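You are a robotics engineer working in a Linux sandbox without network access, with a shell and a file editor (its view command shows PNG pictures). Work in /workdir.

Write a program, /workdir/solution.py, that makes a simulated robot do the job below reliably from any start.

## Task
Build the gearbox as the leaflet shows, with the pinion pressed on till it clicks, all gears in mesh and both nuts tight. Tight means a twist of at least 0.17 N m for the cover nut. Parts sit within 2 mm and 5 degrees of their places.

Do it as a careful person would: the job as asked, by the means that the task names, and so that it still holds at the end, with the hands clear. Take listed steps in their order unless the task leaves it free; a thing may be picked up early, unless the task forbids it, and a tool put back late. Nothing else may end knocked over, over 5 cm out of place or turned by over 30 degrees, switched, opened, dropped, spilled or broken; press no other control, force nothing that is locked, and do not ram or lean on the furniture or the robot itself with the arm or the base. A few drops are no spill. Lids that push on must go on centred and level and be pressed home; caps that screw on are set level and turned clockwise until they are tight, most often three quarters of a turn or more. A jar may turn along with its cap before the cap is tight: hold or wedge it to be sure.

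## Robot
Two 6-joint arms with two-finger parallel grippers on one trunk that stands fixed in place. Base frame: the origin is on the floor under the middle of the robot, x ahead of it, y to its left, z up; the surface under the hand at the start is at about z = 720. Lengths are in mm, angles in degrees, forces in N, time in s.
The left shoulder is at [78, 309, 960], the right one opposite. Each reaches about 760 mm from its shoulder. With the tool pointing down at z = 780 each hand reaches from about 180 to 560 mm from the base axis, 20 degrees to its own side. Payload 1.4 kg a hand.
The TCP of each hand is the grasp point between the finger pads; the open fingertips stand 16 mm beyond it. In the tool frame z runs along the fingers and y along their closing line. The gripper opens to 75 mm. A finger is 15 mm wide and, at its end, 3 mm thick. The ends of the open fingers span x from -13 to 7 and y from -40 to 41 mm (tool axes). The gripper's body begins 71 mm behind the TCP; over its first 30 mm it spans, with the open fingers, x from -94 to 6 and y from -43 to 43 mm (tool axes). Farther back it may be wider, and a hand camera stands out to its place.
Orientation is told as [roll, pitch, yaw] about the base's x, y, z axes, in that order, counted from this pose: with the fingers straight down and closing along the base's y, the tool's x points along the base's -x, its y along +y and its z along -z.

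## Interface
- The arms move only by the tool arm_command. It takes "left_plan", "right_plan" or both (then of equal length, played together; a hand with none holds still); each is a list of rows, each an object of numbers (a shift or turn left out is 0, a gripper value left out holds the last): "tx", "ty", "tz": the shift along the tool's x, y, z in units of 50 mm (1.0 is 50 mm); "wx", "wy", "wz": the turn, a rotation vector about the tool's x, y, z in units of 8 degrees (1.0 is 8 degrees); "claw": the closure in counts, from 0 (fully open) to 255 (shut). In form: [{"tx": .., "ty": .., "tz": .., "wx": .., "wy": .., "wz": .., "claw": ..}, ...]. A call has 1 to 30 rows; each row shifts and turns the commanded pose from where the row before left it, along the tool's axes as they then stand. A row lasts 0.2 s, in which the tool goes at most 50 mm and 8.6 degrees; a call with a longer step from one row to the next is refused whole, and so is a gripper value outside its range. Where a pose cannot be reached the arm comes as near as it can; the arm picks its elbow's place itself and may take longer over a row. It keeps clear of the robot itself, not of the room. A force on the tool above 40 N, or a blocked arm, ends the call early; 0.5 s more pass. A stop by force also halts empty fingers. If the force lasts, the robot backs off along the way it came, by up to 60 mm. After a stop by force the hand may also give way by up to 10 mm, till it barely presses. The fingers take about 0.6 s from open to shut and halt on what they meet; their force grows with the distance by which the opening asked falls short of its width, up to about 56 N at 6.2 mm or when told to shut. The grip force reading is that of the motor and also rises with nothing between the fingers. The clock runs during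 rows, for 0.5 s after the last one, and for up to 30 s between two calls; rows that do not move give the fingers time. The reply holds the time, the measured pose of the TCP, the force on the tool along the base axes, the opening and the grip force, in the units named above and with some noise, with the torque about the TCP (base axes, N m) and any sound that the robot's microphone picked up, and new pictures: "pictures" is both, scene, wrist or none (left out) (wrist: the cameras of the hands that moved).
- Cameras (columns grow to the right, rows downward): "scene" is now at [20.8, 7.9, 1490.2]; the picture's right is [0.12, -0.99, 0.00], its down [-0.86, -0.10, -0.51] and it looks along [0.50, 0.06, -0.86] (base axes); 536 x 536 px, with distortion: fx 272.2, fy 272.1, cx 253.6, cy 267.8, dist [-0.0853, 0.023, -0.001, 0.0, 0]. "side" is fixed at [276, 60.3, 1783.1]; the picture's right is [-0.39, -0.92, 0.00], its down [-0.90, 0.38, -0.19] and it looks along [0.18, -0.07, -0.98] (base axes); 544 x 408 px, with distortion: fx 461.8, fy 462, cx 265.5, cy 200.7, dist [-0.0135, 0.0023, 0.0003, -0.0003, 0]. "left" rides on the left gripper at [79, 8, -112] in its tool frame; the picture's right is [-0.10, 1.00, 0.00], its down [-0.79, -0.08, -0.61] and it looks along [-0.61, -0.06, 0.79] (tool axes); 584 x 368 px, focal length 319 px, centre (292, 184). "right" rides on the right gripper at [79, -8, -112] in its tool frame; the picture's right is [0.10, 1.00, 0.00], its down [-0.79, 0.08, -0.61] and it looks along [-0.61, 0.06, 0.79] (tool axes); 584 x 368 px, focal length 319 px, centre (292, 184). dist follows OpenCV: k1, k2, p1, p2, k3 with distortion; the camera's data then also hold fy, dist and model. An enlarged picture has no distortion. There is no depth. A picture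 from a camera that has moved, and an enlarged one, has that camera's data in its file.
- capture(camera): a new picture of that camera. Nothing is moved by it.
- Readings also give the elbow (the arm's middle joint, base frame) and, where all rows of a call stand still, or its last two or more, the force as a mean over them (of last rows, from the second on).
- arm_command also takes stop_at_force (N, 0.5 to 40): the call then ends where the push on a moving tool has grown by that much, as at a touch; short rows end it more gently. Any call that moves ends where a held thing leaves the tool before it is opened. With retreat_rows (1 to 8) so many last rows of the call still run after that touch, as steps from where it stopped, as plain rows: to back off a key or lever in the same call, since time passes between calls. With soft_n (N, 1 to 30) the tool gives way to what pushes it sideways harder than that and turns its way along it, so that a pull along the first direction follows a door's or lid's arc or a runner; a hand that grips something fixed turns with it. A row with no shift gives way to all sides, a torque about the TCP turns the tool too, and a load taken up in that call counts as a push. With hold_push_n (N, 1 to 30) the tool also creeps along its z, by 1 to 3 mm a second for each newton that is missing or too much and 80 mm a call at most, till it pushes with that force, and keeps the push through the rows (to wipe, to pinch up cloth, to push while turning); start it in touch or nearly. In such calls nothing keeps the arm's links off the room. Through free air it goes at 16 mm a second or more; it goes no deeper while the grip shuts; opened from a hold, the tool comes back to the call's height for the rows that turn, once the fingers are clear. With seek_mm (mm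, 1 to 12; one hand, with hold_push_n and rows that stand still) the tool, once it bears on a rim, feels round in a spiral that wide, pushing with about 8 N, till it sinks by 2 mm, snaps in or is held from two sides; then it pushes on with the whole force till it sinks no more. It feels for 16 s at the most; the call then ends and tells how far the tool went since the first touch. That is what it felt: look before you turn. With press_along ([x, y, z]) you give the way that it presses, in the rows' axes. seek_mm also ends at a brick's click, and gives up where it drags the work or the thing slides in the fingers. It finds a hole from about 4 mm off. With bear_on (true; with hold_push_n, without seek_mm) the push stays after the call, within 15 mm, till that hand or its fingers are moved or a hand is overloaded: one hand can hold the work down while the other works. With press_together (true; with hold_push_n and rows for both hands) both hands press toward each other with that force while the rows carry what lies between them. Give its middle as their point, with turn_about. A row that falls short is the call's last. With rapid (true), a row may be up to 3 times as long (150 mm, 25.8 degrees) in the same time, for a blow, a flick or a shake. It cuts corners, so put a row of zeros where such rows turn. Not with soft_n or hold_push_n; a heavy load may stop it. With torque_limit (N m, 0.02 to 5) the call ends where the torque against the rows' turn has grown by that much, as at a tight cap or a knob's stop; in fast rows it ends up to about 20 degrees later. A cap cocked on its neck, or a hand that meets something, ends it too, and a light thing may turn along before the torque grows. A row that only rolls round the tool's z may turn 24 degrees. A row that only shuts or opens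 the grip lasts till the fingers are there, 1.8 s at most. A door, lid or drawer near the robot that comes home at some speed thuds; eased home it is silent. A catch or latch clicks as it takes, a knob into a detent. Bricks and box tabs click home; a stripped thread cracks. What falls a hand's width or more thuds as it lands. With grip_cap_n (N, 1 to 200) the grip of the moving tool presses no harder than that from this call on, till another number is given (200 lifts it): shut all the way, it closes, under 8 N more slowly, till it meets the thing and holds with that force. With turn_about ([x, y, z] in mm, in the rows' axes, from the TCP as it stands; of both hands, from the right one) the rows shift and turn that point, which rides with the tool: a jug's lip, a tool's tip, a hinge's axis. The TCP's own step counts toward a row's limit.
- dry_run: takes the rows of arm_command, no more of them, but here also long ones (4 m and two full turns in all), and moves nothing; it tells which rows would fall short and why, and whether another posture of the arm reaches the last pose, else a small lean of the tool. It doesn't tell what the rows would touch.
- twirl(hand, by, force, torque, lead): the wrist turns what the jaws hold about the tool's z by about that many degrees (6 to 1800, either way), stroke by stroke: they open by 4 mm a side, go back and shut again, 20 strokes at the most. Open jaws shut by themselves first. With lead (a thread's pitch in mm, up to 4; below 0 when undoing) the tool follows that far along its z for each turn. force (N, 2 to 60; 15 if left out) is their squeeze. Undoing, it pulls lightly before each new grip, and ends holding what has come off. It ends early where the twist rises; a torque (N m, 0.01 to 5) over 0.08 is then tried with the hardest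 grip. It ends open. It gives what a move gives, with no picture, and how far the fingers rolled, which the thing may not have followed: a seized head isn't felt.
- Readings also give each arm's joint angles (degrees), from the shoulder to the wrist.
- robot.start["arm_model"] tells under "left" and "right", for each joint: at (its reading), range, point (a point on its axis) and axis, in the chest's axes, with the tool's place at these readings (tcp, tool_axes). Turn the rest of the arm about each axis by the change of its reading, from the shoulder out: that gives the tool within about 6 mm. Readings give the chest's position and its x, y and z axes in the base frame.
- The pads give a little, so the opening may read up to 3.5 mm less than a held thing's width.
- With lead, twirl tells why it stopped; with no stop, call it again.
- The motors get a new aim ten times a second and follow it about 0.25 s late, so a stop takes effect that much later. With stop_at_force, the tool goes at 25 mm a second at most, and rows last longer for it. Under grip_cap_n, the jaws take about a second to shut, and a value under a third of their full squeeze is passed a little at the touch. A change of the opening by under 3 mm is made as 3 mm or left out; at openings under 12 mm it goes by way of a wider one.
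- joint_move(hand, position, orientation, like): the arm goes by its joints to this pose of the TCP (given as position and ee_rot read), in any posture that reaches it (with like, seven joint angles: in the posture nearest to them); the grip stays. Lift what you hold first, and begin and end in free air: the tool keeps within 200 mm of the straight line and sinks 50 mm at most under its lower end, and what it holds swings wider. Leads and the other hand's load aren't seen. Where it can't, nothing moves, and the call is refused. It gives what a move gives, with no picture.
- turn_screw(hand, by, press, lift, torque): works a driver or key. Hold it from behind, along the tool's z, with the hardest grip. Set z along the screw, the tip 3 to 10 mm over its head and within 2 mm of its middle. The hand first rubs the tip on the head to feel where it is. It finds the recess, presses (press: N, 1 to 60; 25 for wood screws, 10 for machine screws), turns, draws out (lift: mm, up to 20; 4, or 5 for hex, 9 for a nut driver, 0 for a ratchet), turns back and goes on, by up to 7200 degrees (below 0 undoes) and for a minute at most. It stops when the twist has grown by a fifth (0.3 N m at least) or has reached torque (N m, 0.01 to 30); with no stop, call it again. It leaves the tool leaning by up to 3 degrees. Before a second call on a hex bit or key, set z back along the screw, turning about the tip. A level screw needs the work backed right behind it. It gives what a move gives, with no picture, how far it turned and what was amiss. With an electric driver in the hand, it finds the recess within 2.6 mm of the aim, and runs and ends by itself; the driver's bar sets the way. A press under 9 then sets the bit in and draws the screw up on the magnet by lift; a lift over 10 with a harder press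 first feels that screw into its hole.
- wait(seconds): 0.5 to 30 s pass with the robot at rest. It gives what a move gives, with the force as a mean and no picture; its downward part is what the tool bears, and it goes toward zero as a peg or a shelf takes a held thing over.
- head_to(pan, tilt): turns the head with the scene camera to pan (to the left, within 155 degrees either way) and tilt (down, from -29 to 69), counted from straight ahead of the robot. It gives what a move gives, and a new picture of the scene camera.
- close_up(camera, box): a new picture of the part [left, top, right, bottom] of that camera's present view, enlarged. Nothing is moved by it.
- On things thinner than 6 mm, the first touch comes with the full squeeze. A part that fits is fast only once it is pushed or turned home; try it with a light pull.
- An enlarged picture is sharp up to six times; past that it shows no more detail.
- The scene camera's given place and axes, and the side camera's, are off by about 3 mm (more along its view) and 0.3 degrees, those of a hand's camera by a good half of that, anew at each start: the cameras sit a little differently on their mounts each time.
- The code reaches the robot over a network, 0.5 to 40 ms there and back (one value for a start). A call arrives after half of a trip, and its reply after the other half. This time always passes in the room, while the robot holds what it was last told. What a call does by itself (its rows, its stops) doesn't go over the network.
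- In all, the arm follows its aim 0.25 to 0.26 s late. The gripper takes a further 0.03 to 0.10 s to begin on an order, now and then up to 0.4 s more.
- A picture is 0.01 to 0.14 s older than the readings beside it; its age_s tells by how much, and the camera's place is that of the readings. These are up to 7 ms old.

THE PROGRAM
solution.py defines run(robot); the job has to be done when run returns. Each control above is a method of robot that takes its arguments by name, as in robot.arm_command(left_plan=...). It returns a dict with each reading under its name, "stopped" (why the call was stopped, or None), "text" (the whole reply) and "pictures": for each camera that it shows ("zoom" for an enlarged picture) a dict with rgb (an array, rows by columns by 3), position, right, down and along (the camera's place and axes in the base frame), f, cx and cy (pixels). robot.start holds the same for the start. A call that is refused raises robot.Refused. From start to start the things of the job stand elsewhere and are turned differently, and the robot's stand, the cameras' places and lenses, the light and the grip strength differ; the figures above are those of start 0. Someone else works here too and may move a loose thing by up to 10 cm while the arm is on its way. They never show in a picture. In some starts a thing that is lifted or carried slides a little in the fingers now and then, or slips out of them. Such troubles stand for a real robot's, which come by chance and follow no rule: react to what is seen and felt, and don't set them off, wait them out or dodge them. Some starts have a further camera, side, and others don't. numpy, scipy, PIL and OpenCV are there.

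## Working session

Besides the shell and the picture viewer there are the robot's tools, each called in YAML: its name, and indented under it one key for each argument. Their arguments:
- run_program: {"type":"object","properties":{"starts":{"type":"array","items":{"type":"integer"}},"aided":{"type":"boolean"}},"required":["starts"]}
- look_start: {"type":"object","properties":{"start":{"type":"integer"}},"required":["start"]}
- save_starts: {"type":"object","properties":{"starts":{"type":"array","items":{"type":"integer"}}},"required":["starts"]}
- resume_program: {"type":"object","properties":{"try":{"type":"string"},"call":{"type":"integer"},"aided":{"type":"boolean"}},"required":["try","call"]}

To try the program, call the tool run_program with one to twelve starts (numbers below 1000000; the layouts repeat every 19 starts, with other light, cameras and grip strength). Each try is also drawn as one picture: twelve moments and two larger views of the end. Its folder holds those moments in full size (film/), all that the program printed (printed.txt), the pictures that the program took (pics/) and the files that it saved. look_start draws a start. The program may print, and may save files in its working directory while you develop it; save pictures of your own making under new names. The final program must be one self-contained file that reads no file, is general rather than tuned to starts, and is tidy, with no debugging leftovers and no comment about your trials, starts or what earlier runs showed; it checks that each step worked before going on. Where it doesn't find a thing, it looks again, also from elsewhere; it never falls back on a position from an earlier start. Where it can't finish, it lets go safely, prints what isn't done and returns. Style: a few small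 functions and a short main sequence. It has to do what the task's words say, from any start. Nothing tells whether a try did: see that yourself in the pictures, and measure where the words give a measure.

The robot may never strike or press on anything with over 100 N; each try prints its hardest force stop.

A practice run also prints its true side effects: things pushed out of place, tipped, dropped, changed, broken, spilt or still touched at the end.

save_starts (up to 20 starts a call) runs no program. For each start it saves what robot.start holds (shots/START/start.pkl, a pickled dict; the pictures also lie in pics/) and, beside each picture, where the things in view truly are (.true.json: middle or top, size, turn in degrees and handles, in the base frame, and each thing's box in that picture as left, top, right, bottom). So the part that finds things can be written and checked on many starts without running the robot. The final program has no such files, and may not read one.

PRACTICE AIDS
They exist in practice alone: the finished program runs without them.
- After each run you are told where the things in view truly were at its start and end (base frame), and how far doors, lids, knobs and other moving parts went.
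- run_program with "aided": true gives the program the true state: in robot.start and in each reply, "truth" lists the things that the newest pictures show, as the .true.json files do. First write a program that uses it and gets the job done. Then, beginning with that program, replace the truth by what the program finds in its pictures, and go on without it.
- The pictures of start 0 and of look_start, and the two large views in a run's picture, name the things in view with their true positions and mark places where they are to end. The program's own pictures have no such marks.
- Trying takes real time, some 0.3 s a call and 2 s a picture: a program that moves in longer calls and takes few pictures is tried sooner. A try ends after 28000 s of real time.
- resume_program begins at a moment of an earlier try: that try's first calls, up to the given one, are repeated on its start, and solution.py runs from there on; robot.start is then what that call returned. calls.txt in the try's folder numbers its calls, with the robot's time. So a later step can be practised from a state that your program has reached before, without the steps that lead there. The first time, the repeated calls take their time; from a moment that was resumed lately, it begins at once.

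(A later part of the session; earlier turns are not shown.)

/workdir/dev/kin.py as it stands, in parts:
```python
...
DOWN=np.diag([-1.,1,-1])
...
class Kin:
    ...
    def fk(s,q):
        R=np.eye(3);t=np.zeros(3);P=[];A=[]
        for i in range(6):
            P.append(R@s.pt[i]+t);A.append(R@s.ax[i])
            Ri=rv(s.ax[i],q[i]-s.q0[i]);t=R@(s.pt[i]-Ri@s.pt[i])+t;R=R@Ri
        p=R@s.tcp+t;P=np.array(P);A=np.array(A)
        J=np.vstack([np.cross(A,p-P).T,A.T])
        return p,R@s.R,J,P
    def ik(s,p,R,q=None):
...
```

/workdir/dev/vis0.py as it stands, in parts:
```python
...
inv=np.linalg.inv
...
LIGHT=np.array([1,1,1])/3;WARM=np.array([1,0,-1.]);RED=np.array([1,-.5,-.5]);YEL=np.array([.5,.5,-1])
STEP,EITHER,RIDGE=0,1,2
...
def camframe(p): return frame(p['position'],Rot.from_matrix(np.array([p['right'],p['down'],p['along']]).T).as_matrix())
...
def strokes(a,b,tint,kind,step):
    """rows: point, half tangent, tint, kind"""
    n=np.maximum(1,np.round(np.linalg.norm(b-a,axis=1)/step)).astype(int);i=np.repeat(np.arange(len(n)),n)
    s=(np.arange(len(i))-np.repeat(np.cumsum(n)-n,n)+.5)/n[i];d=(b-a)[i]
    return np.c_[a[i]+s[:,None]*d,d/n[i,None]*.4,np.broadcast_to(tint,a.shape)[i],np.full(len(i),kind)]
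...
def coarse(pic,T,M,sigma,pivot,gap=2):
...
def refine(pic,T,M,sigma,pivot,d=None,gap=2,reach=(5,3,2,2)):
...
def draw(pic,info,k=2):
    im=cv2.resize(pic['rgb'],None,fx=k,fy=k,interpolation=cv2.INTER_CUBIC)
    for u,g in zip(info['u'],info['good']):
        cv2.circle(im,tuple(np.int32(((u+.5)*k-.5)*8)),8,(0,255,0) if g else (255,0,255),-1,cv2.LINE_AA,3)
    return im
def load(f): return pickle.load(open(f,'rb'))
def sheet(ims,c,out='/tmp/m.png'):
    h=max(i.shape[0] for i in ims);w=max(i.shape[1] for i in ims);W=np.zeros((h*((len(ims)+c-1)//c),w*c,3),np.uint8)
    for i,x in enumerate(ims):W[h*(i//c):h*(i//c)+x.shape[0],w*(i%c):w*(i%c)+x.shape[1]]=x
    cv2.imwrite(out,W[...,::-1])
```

View /tmp/m.png

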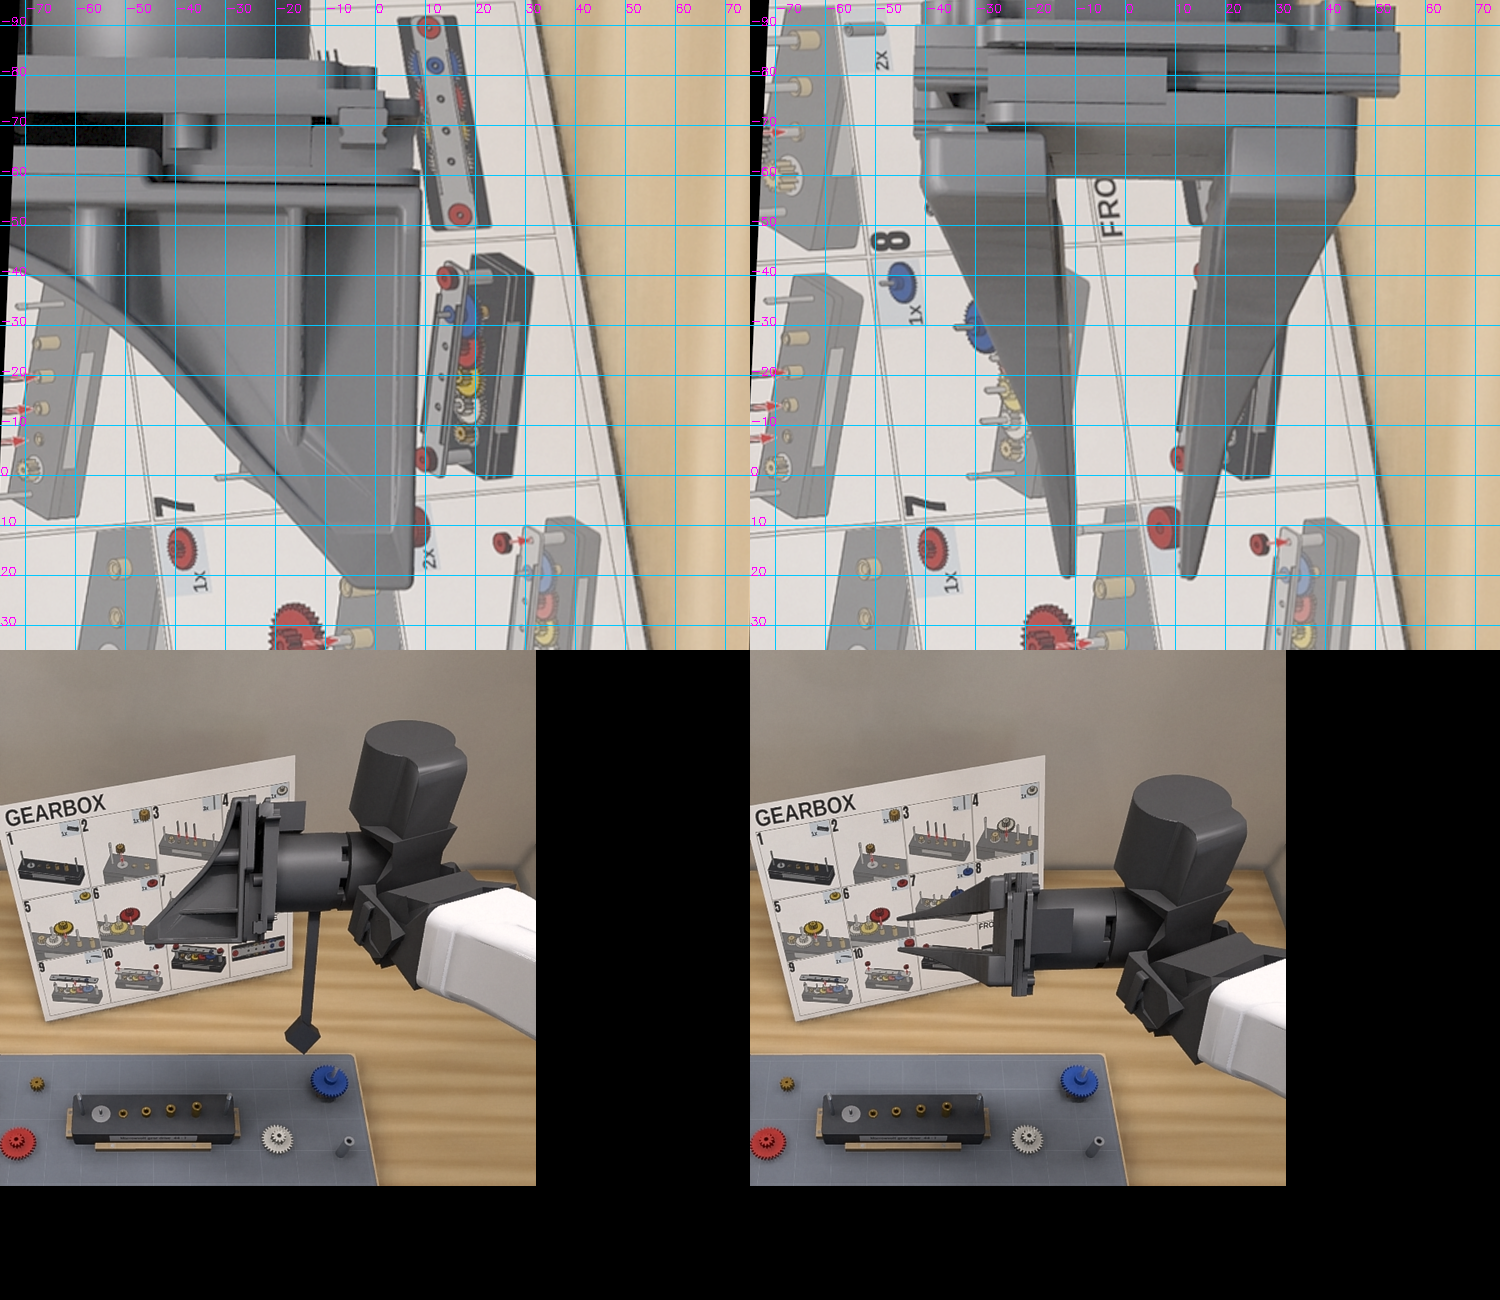

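```bash
cd /workdir/dev
cat > t8.py <<'E'
from vis0 import *
from kin import Kin,DOWN
np.set_printoptions(precision=2,suppress=True,linewidth=160)
st=load('../shots/12/start.pkl');log=load('../runs/005_start12/log.pkl');k=Kin(st,'right');mount=load('mount_right.pkl')
X=[];Y=[]
for tag,q,r in log:
    rd=camframe(r['pictures']['right'])@inv(mount);qr,_=k.ik(rd[:3,3],rd[:3,:3],q);J=k.fk(qr)[2]
    w=np.r_[r['right_force'],np.array(r['right_torque'])*1000];X.append(np.radians(q-qr));Y.append(-J.T@w/1000)
X=np.array(X);Y=np.array(Y)
for i in range(6):
    c=np.polyfit(X[:,i],Y[:,i],1);print(i,c,np.corrcoef(X[:,i],Y[:,i])[0,1].round(2),np.std(Y[:,i]-np.polyval(c,X[:,i])).round(2),'zero at',np.degrees(-c[1]/c[0]).round(2))
# finger outline
EDGE=np.array([[7,17,-35],[7,11,-20],[7,6.5,-2],[7,3,15.3],[7,0,15.3],[0,0,16.],[-6,0,16],[-20,.3,-2],[-35,.8,-19]],float)
def fm(E,w=75):
    out=[]
    for s in(1,-1):
        P=(E+[0,w/2,0])*[1,s,1];a,b=(P[:-1],P[1:]) if s<0 else (P[1:],P[:-1]);out.append(strokes(a,b,-LIGHT,STEP,2))
    return np.vstack(out)
ims=[];res=[];D=[]
for s in range(19):
    st=load(f'../shots/{s}/start.pkl')
    for h in('left','right'):
        p=st['pictures'][h];T=inv(load(f'mount_{h}.pkl'));M=fm(EDGE);sig=np.array([2,2,2,.2,.2,.2])
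        T,I=refine(p,T,M,sig,np.zeros(3),coarse(p,T,M,sig,np.zeros(3)));res.append(np.where(I['w0']>.3,I['res'],np.nan));D.append(I['d'])
        if s in(0,4):ims.append(draw(p,I,3)[330:800,420:1320])
print(np.mean(D,0),np.std(D,0));n=len(M)//2
print(np.c_[M[:n,:3],np.nanmedian(res[0::2],0)[:n],np.nanmedian(res[1::2],0)[:n],np.nanmedian(res[0::2],0)[n:],np.nanmedian(res[1::2],0)[n:]][::3])
sheet(ims,2)
E
python3 t8.py 2>&1 | grep -v -i warn
```

```text
  print(np.c_[M[:n,:3],np.nanmedian(res[0::2],0)[:n],np.nanmedian(res[1::2],0)[:n],np.nanmedian(res[0::2],0)[n:],np.nanmedian(res[1::2],0)[n:]][::3])
0 [23.87  0.09] 0.34 0.23 zero at -0.22
1 [15.96 -0.06] 0.55 0.23 zero at 0.22
2 [17.72  0.02] 0.2 0.35 zero at -0.07
3 [ 2.33 -0.02] 0.05 0.22 zero at 0.45
4 [-4.31 -0.02] -0.23 0.1 zero at -0.21
5 [2.62 0.01] 0.27 0.04 zero at -0.26
[-4.51  1.15 -0.64  0.   -0.   -0.  ] [3.35 3.17 1.45 0.02 0.01 0.02]
[[  7.    48.88 -20.94   2.8    1.51    nan    nan]
 [  7.    51.12 -26.56    nan  -1.8   -0.49    nan]
 [  7.    53.38 -32.19    nan   1.81   0.11    nan]
 [  7.    44.75  -5.     1.84   0.71   0.63  -1.21]
 [  7.    46.25 -11.    -0.26  -1.51   1.43   0.89]
 [  7.    47.75 -17.    -1.4   -0.49   0.04   1.52]
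 [  7.    41.08  12.42   0.18  -0.02   1.38   0.32]
 [  7.    42.25   6.65   1.54   0.58   0.22   1.09]
 [  7.    43.42   0.88   0.18  -0.03  -1.05  -0.66]
 [  7.    39.75  15.3     nan   0.69  -0.38    nan]
 [  4.38  37.5   15.56  -1.63   0.04  -0.04  -0.2 ]
 [ -3.    37.5   16.     0.86   0.06  -1.12   0.17]
 [-18.09  37.76   0.45  -0.14  -0.41   0.04  -0.27]
 [-14.27  37.68   5.36    nan  -0.06    nan  -1.88]
 [-10.45  37.6   10.27    nan  -0.51  -0.13  -0.01]
 [ -6.64  37.51  15.18    nan  -1.18    nan  -1.32]
 [-31.59  38.19 -15.14   0.11  -0.98   1.15  -0.58]
 [-27.5   38.05 -10.5   -0.22   0.15  -0.28  -0.08]
 [-23.41  37.91  -5.86  -0.64  -0.03   0.    -1.79]]
```

View /tmp/m.png

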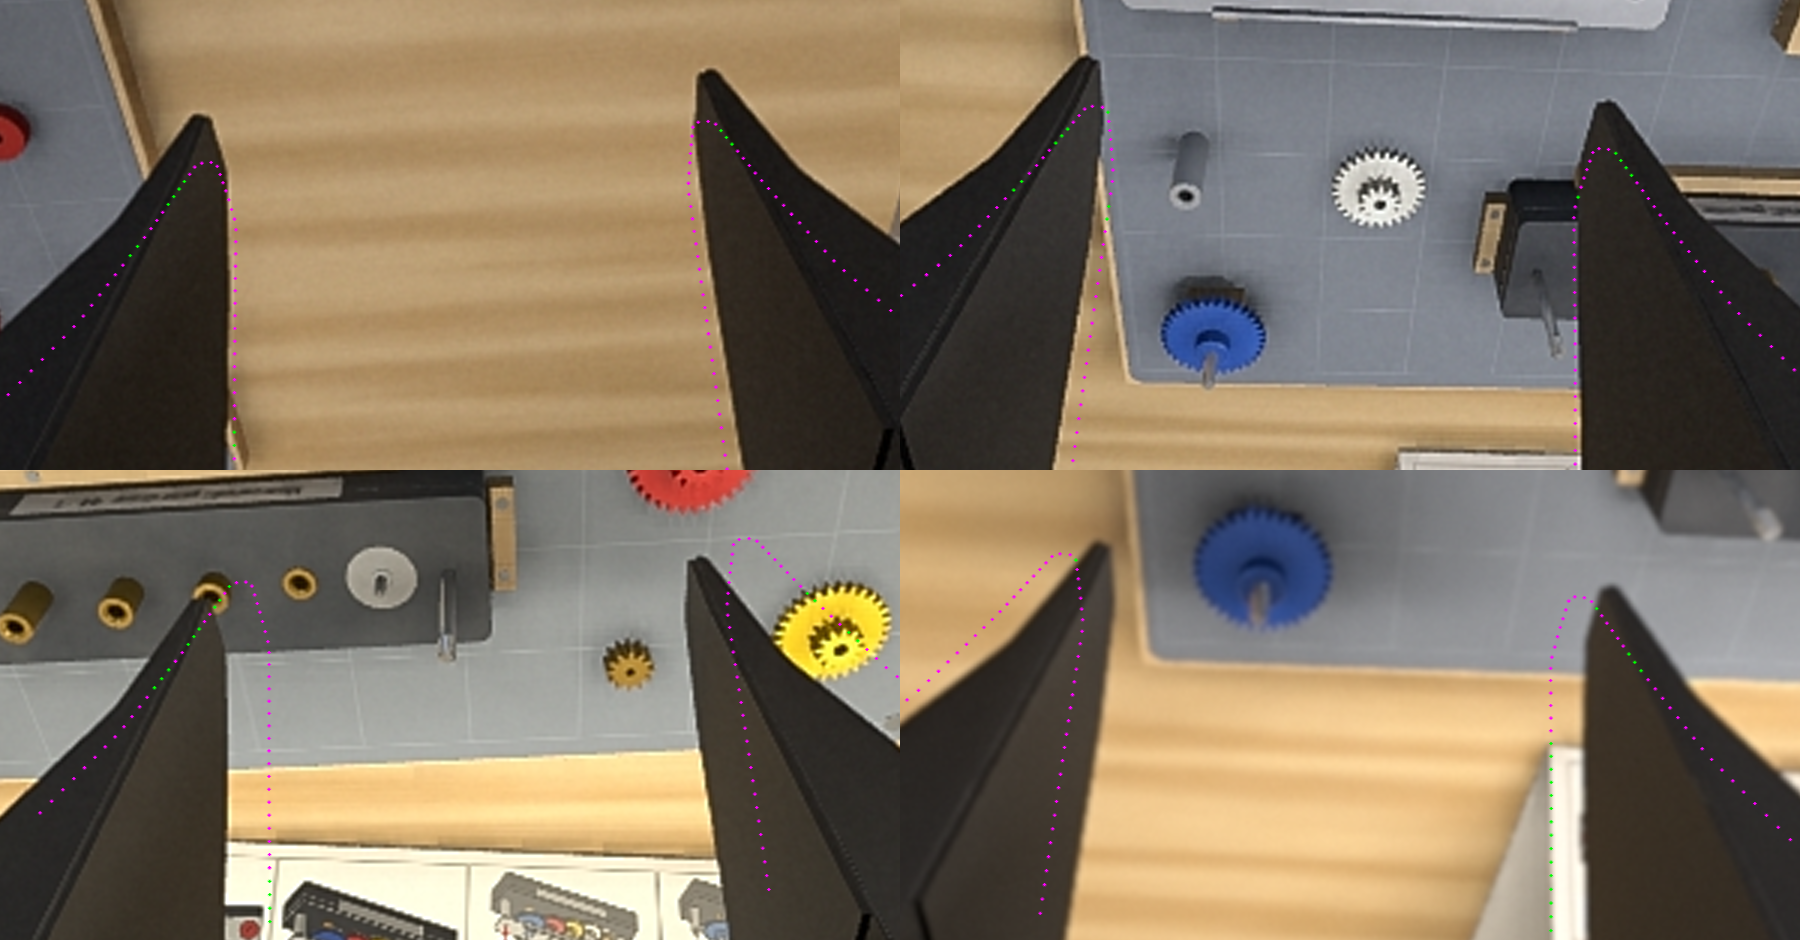

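```bash
cd /workdir; ls; ls dev runs; cat dev/base0.py dev/kin.py
```

```text
dev
pics
runs
shots
solution.py
start0
dev:
__pycache__
base0.py
kin.py
mont.py
mount_left.pkl
mount_right.pkl
ortho.py
poses.pkl
poses2.pkl
t1.py
t2.py
t3.py
t4.py
t5.py
t6.py
t7.py
t8.py
vis0.py

runs:
001_start0
003_start0
004_start12
005_start0
005_start12
005_start9
006_start12
import numpy as np, pickle, time, os
from PIL import Image
from scipy.spatial.transform import Rotation as Rot
DOWN=np.diag([-1.,1,-1])
def pose(r,h):
    return np.array(r[h+'_position'],float), Rot.from_euler('xyz',r[h+'_ee_rot'],degrees=True).as_matrix()@DOWN
def ori(yaw=0,roll=0,pitch=0):
    return Rot.from_euler('xyz',[roll,pitch,yaw],degrees=True).as_matrix()@DOWN
def rows(p0,R0,p1,R1,step=30,astep=6,claw=None,n=None):
    rv=Rot.from_matrix(R0.T@R1).as_rotvec()
    n=n or max(1,int(np.ceil(max(np.linalg.norm(p1-p0)/step,np.degrees(np.linalg.norm(rv))/astep))))
    out=[];R=R0
    for i in range(n):
        t=R.T@(p1-p0)/n/50;w=np.degrees(rv)/n/8
        d=dict(tx=t[0],ty=t[1],tz=t[2],wx=w[0],wy=w[1],wz=w[2])
        d={k:float(v) for k,v in d.items()}
        if claw is not None:d['claw']=claw
        out.append(d);R=R@Rot.from_rotvec(rv/n).as_matrix()
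    return out
LOG=[]
def brief(r,h):
    return 't%.1f p%s r%s F%s T%s w%s g%s j%s %s'%(r['time'],r[h+'_position'],r[h+'_ee_rot'],r[h+'_force'],r[h+'_torque'],r[h+'_grip_width'],r[h+'_grip_force'],r[h+'_joint angles'],r['stopped'] or '')
class A:
    def __init__(s,robot,h):
        s.robot=robot;s.h=h;s.r=robot.start;s.p,s.R=pose(robot.start,h)
    def cmd(s,rw,**k):
        s.r=s.robot.arm_command(**{s.h+'_plan':rw},**k);return s.r
    def to(s,p,R=None,step=30,claw=None,n=None,**k):
        R=s.R if R is None else R;p=np.array(p,float)
        r=s.cmd(rows(s.p,s.R,p,R,step,claw=claw,n=n),**k);s.p,s.R=p,R
        print('cmd',np.round(p,1),brief(r,s.h));return r
def keep(name,r):
    for k,p in r['pictures'].items():
        pickle.dump(dict(p,reply={a:b for a,b in r.items() if a!='pictures'}),open(f'{name}_{k}.pkl','wb'))
        Image.fromarray(p['rgb']).save(f'{name}_{k}.png')
def rvm(a,deg): return Rot.from_rotvec(np.asarray(a,float)/np.linalg.norm(a)*np.radians(deg)).as_matrix()
def tool(yaw,tilt):
    return rvm([0,0,1],yaw)@rvm([0,1,0],-tilt)@DOWN
def radial(h,p):
    return np.degrees(np.arctan2(p[1]-(300 if h=='left' else -300),p[0]-60))
def proj(pic,P):
    d=np.asarray(P,float)-pic['position']
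    z=d@pic['along'];return np.array([pic['cx']+pic['f']*(d@pic['right'])/z,pic['cy']+pic['f']*(d@pic['down'])/z])
import numpy as np,pickle
from scipy.spatial.transform import Rotation as Rot
DOWN=np.diag([-1.,1,-1])
def rv(a,deg): return Rot.from_rotvec(np.asarray(a,float)/np.linalg.norm(a)*np.radians(deg)).as_matrix()
class Kin:
    def __init__(s,start,h):
        m=start['arm_model'][h];u=[0,1,3,4,5,6]
        s.q0=np.array(m['at'])[u];s.rng=np.array(m['range'])[u]
        c=np.array([0,0,960.])
        s.pt=np.array(m['point'])[u]+c;s.ax=np.array(m['axis'])[u];s.ax/=np.linalg.norm(s.ax,axis=1)[:,None]
        s.tcp=np.array(m['tcp'])+c;s.R=Rot.from_matrix(np.array(m['tool_axes']).T).as_matrix()
    def fk(s,q):
        R=np.eye(3);t=np.zeros(3);P=[];A=[]
        for i in range(6):
            P.append(R@s.pt[i]+t);A.append(R@s.ax[i])
            Ri=rv(s.ax[i],q[i]-s.q0[i]);t=R@(s.pt[i]-Ri@s.pt[i])+t;R=R@Ri
        p=R@s.tcp+t;P=np.array(P);A=np.array(A)
        J=np.vstack([np.cross(A,p-P).T,A.T])
        return p,R@s.R,J,P
    def ik(s,p,R,q=None):
        q=np.array(s.q0 if q is None else q,float)
        for i in range(60):
            pp,RR,J,_=s.fk(q)
            e=np.r_[p-pp,200*Rot.from_matrix(R@RR.T).as_rotvec()];J=J*np.r_[1,1,1,200,200,200][:,None]
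            if np.linalg.norm(e)<.01:break
            d=np.degrees(np.linalg.solve(J.T@J+25*np.eye(6),J.T@e));d*=min(1,20/np.abs(d).max())
            q=q+d;q[2]=max(q[2],0)
        return q,np.linalg.norm(e)
def tool(yaw,tilt):
    return rv([0,0,1],yaw)@rv([0,1,0],-tilt)@DOWN
if __name__=='__main__':
    st=pickle.load(open('../shots/0/start.pkl','rb'))
    K={h:Kin(st,h) for h in('left','right')}
    np.set_printoptions(precision=1,suppress=True,linewidth=150)
    k=K['right'];print(k.fk([19.3,61.5,29.6,87.9,89.6,19.0])[0],k.fk([28.9,45.0,63.1,72.1,89.9,-30.3])[0]);print(k.fk([0,0,90,90,90,0]))
    for z in(750,800,850,900):
      for tilt in(0,10,20,30,40):
        out=[]
        for rel in (0,45,90):
          ok=[]
          for r in range(100,760,10):
            q,e=k.ik(np.array([60.+r,-300,z]),tool(rel,tilt),[0,40,70,60,90,-rel])
            if e<.5 and (q>k.rng[:,0]+4).all() and (q<k.rng[:,1]-4).all() and q[2]>25:ok.append(r)
          out.append((min(ok),max(ok)) if ok else None)
        print(z,tilt,out)
```

```bash
cd /workdir; cat dev/vis0.py; cat dev/t8.py; cat dev/mont.py
```

```text
import numpy as np, cv2, pickle
from collections import namedtuple
from scipy.spatial.transform import Rotation as Rot
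from scipy.ndimage import gaussian_filter1d
inv=np.linalg.inv
def frame(t=(0,0,0),R=np.eye(3)):
    T=np.eye(4);T[:3,:3]=R;T[:3,3]=t;return T
def twist(d): return frame(d[:3],Rot.from_rotvec(d[3:],degrees=True).as_matrix())
def untwist(T): return np.r_[T[:3,3],Rot.from_matrix(T[:3,:3]).as_rotvec(degrees=True)]
def apply(T,P): return np.asarray(P,float)@T[:3,:3].T+T[:3,3]
def unit(v): return v/np.maximum(np.linalg.norm(v,axis=-1,keepdims=True),1e-9)
LIGHT=np.array([1,1,1])/3;WARM=np.array([1,0,-1.]);RED=np.array([1,-.5,-.5]);YEL=np.array([.5,.5,-1])
STEP,EITHER,RIDGE=0,1,2
Solid=namedtuple('Solid','outline z0 z1 tint kind',defaults=[STEP])
def circle(r,x=0,y=0,n=32):
    a=np.arange(n)*2*np.pi/n;return np.c_[x+r*np.cos(a),y+r*np.sin(a)]
def box(x,y,hx,hy,r=0):
    o=[]
    for k,(sx,sy) in enumerate([(1,1),(-1,1),(-1,-1),(1,-1)]):
        a=np.radians(90*k+np.linspace(0,90,5 if r else 1));o.append(np.c_[x+sx*(hx-r)+r*np.cos(a),y+sy*(hy-r)+r*np.sin(a)])
    return np.vstack(o)
def camframe(p): return frame(p['position'],Rot.from_matrix(np.array([p['right'],p['down'],p['along']]).T).as_matrix())
def project(p,Q): return Q[...,:2]/np.maximum(Q[...,2:],1)*p['f']+[p['cx']-.5,p['cy']-.5]
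def strokes(a,b,tint,kind,step):
    """rows: point, half tangent, tint, kind"""
    n=np.maximum(1,np.round(np.linalg.norm(b-a,axis=1)/step)).astype(int);i=np.repeat(np.arange(len(n)),n)
    s=(np.arange(len(i))-np.repeat(np.cumsum(n)-n,n)+.5)/n[i];d=(b-a)[i]
    return np.c_[a[i]+s[:,None]*d,d/n[i,None]*.4,np.broadcast_to(tint,a.shape)[i],np.full(len(i),kind)]
def edges(s,eye,step):
    a=s.outline;b=np.roll(a,-1,0);lift=lambda o,z:np.c_[o,np.full(len(o),z)]
    e=b-a;front=e[:,1]*(eye[0]-a[:,0])-e[:,0]*(eye[1]-a[:,1])>0
    flip=front[:,None]&(s.z1>s.z0)&(s.tint.sum()<-.5)
    out=[strokes(lift(a,s.z1),lift(b,s.z1),np.where(flip,-s.tint,s.tint),s.kind,step)]
    if s.z1-s.z0>3 and len(a)<=32:
        down=front&~np.roll(front,1);up=~front&np.roll(front,1)
        out+=[strokes(lift(a[down],s.z1),lift(a[down],s.z0),s.tint,s.kind,step/2),strokes(lift(a[up],s.z0),lift(a[up],s.z1),s.tint,s.kind,step/2)]
    return np.vstack(out)
def hidden(P,eye,s,margin=0):
    o=s.outline
    if len(o)>32:o=circle(np.linalg.norm(o-o.mean(0),axis=1).max(),*o.mean(0))
    e=np.roll(o,-1,0)-o;n=unit(np.c_[e[:,1],-e[:,0]])
    N=np.vstack([np.c_[n,np.zeros(len(n))],[0,0,1],[0,0,-1]]);d=np.r_[(n*o).sum(1)+margin,s.z1-.2,-s.z0]
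    a=P@N.T-d;b=eye@N.T-d
    t=a/np.where(np.abs(a-b)<1e-9,1e-9,a-b)
    return ~((a>0)&(b>0)).any(1)&(np.where(a>0,t,0).max(1)<np.where(b>0,t,1).min(1))
def grid(step=10):
    xs,ys=np.arange(-150,151,50.),np.arange(-300,301,50.)
    a=np.array([[x,-300,0] for x in xs]+[[-150,y,0] for y in ys]);b=np.array([[x,300,0] for x in xs]+[[150,y,0] for y in ys])
    return strokes(a,b,LIGHT,RIDGE,step)
def marks(solids,eye,step=8,extra=()):
    M=[edges(s,eye,step) for s in solids]+list(extra);own=np.concatenate([np.full(len(m),i) for i,m in enumerate(M)]);M=np.vstack(M);keep=np.ones(len(M),bool)
    for i,s in enumerate(solids):
        if s.z1>s.z0: keep&=(own==i)|~hidden(M[:,:3],eye,s,.3)
    return M[keep],own[keep]
def hand_mask(pic,u,T_cam_tool,width):
    Ti=inv(T_cam_tool);m=np.zeros(len(u),bool)
    return m
def responses(pic,u,n,half,M,K,gap):
    k=np.arange(-K-gap,K+gap+1.);img=pic['rgb'].astype(np.float32);acc=0
    for w in np.linspace(-1,1,5):
        m=(u[:,None]+k[None,:,None]*n[:,None]+w*half[:,None]).astype(np.float32)
        acc=acc+cv2.remap(img,m[...,0],m[...,1],cv2.INTER_LINEAR,borderMode=cv2.BORDER_REPLICATE)/5
    v=gaussian_filter1d(np.einsum('nkc,nc->nk',acc,M[:,6:9]),.6,axis=1);lum=gaussian_filter1d(acc.mean(2),2,axis=1)[:,gap:-gap]+15
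    at=lambda j:v[:,gap+j:v.shape[1]-gap+j]
    step=(at(-1)-at(1))/lum/.12;ridge=(2*at(0)-at(-gap)-at(gap)-.5*np.abs(at(-gap)-at(gap)))/lum/.04
    return np.choose(M[:,9:].astype(int),[step,np.abs(step)*1.5,ridge])
def linearise(pic,T,M,pivot):
    Q=apply(T,M[:,:3]);u=project(pic,Q);half=project(pic,apply(T,M[:,:3]+M[:,3:6]))-u
    n=unit(half)[:,::-1]*[-1,1]
    g=np.c_[n,-(n*Q[:,:2]).sum(1)/Q[:,2]]*(pic['f']/Q[:,2:])@T[:3,:3]
    return u,n,half,np.c_[g,np.radians(np.cross(M[:,:3]-pivot,g))]
def in_view(pic,T,M,pad=3):
    Q=apply(T,M[:,:3]);u=project(pic,Q);h,w=pic['rgb'].shape[:2]
    return (Q[:,2]>30)&(u[:,0]>pad)&(u[:,0]<w-pad)&(u[:,1]>pad)&(u[:,1]<h-pad)
def about(pivot,d): return frame(pivot)@twist(d)@frame(-np.asarray(pivot))
def coarse(pic,T,M,sigma,pivot,gap=2):
    u,n,half,J=linearise(pic,T,M,pivot);spread=np.median(np.linalg.norm(J*sigma,axis=1))
    K=int(np.clip(3.5*spread,6,90));r=np.clip(responses(pic,u,n,half,M,K,gap)-.3,0,1)
    rng=np.random.default_rng(0);D=rng.normal(size=(1500,6))*sigma;rows=np.arange(len(M))
    for it in range(10):
        blur=max(.8,spread*.25*.7**it);S=gaussian_filter1d(r,blur,axis=1);S=np.sqrt(S+.02*S.max())
        S[:,[0,-1]]=S.mean(1,keepdims=True)
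        score=S[rows,np.clip(np.rint(D@J.T+K).astype(int),0,2*K)].sum(1)
        score=(score-score.mean())/score.std()-.02*((D/sigma)**2).sum(1)
        top=D[np.argsort(-score)[:40]]
        D=np.vstack([top,top[rng.integers(40,size=500)]+.5*(top[rng.integers(40,size=500)]-top[rng.integers(40,size=500)])])
    return top[0]
def refine(pic,T,M,sigma,pivot,d=None,gap=2,reach=(5,3,2,2)):
    d=np.zeros(6) if d is None else d
    for K in reach:
        u,n,half,J=linearise(pic,T@about(pivot,d),M,pivot);r=responses(pic,u,n,half,M,K+1,gap);k=np.arange(-K,K+1)
        c=r[:,1:-1];peak=(c>=r[:,:-2])&(c>=r[:,2:]);j=np.argmax(np.where(peak,np.clip(c,0,4),0)*np.exp(-.5*(k/K)**2),1);i=np.arange(len(M))
        lo,mid,hi=r[i,j],r[i,j+1],r[i,j+2];off=k[j]+np.clip(.5*(hi-lo)/np.maximum(2*mid-lo-hi,1e-6),-.5,.5)
        w0=np.clip(mid-.25,0,1)*peak[i,j];s=np.zeros(6)
        for scale in(K/2,K/3,max(K/5,.5)):
            res=off-J@s;w=w0/(1+(res/scale)**2)**2
            H=(J.T*w)@J/.7**2+np.diag(sigma**-2.);s=np.linalg.solve(H,(J.T*w)@off/.7**2-d/sigma**2)
        d=d+s
    res=off-J@s
    return T@about(pivot,d),dict(d=d,cov=inv(H),u=u,n=n,off=off,w=w,w0=w0,res=res,good=(w0>.15)&(np.abs(res)<1),J=J)
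def draw(pic,info,k=2):
    im=cv2.resize(pic['rgb'],None,fx=k,fy=k,interpolation=cv2.INTER_CUBIC)
    for u,g in zip(info['u'],info['good']):
        cv2.circle(im,tuple(np.int32(((u+.5)*k-.5)*8)),8,(0,255,0) if g else (255,0,255),-1,cv2.LINE_AA,3)
    return im
def load(f): return pickle.load(open(f,'rb'))
def sheet(ims,c,out='/tmp/m.png'):
    h=max(i.shape[0] for i in ims);w=max(i.shape[1] for i in ims);W=np.zeros((h*((len(ims)+c-1)//c),w*c,3),np.uint8)
    for i,x in enumerate(ims):W[h*(i//c):h*(i//c)+x.shape[0],w*(i%c):w*(i%c)+x.shape[1]]=x
    cv2.imwrite(out,W[...,::-1])
from vis0 import *
from kin import Kin,DOWN
np.set_printoptions(precision=2,suppress=True,linewidth=160)
st=load('../shots/12/start.pkl');log=load('../runs/005_start12/log.pkl');k=Kin(st,'right');mount=load('mount_right.pkl')
X=[];Y=[]
for tag,q,r in log:
    rd=camframe(r['pictures']['right'])@inv(mount);qr,_=k.ik(rd[:3,3],rd[:3,:3],q);J=k.fk(qr)[2]
    w=np.r_[r['right_force'],np.array(r['right_torque'])*1000];X.append(np.radians(q-qr));Y.append(-J.T@w/1000)
X=np.array(X);Y=np.array(Y)
for i in range(6):
    c=np.polyfit(X[:,i],Y[:,i],1);print(i,c,np.corrcoef(X[:,i],Y[:,i])[0,1].round(2),np.std(Y[:,i]-np.polyval(c,X[:,i])).round(2),'zero at',np.degrees(-c[1]/c[0]).round(2))
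# finger outline
EDGE=np.array([[7,17,-35],[7,11,-20],[7,6.5,-2],[7,3,15.3],[7,0,15.3],[0,0,16.],[-6,0,16],[-20,.3,-2],[-35,.8,-19]],float)
def fm(E,w=75):
    out=[]
    for s in(1,-1):
        P=(E+[0,w/2,0])*[1,s,1];a,b=(P[:-1],P[1:]) if s<0 else (P[1:],P[:-1]);out.append(strokes(a,b,-LIGHT,STEP,2))
    return np.vstack(out)
ims=[];res=[];D=[]
for s in range(19):
    st=load(f'../shots/{s}/start.pkl')
    for h in('left','right'):
        p=st['pictures'][h];T=inv(load(f'mount_{h}.pkl'));M=fm(EDGE);sig=np.array([2,2,2,.2,.2,.2])
        T,I=refine(p,T,M,sig,np.zeros(3),coarse(p,T,M,sig,np.zeros(3)));res.append(np.where(I['w0']>.3,I['res'],np.nan));D.append(I['d'])
        if s in(0,4):ims.append(draw(p,I,3)[330:800,420:1320])
print(np.mean(D,0),np.std(D,0));n=len(M)//2
print(np.c_[M[:n,:3],np.nanmedian(res[0::2],0)[:n],np.nanmedian(res[1::2],0)[:n],np.nanmedian(res[0::2],0)[n:],np.nanmedian(res[1::2],0)[n:]][::3])
sheet(ims,2)
import sys
from PIL import Image, ImageDraw
def mont(files,out,c=2,scale=1.0,label=True):
    im=[Image.open(f).convert('RGB') for f in files]
    im=[x.resize((int(x.width*scale),int(x.height*scale)),Image.LANCZOS) for x in im]
    w=max(x.width for x in im);rows=[im[i:i+c] for i in range(0,len(im),c)]
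    H=[max(x.height for x in r) for r in rows]
    W=Image.new('RGB',(w*c,sum(H)));d=ImageDraw.Draw(W)
    for i,x in enumerate(im):
        p=(w*(i%c),sum(H[:i//c]));W.paste(x,p)
        if label:d.text((p[0]+3,p[1]+2),files[i].split('/')[-1][:-4],fill=(255,0,255))
    W.save(out)
if __name__=='__main__':
    mont(sys.argv[3:],'/tmp/m.png',int(sys.argv[1]),float(sys.argv[2]))
```

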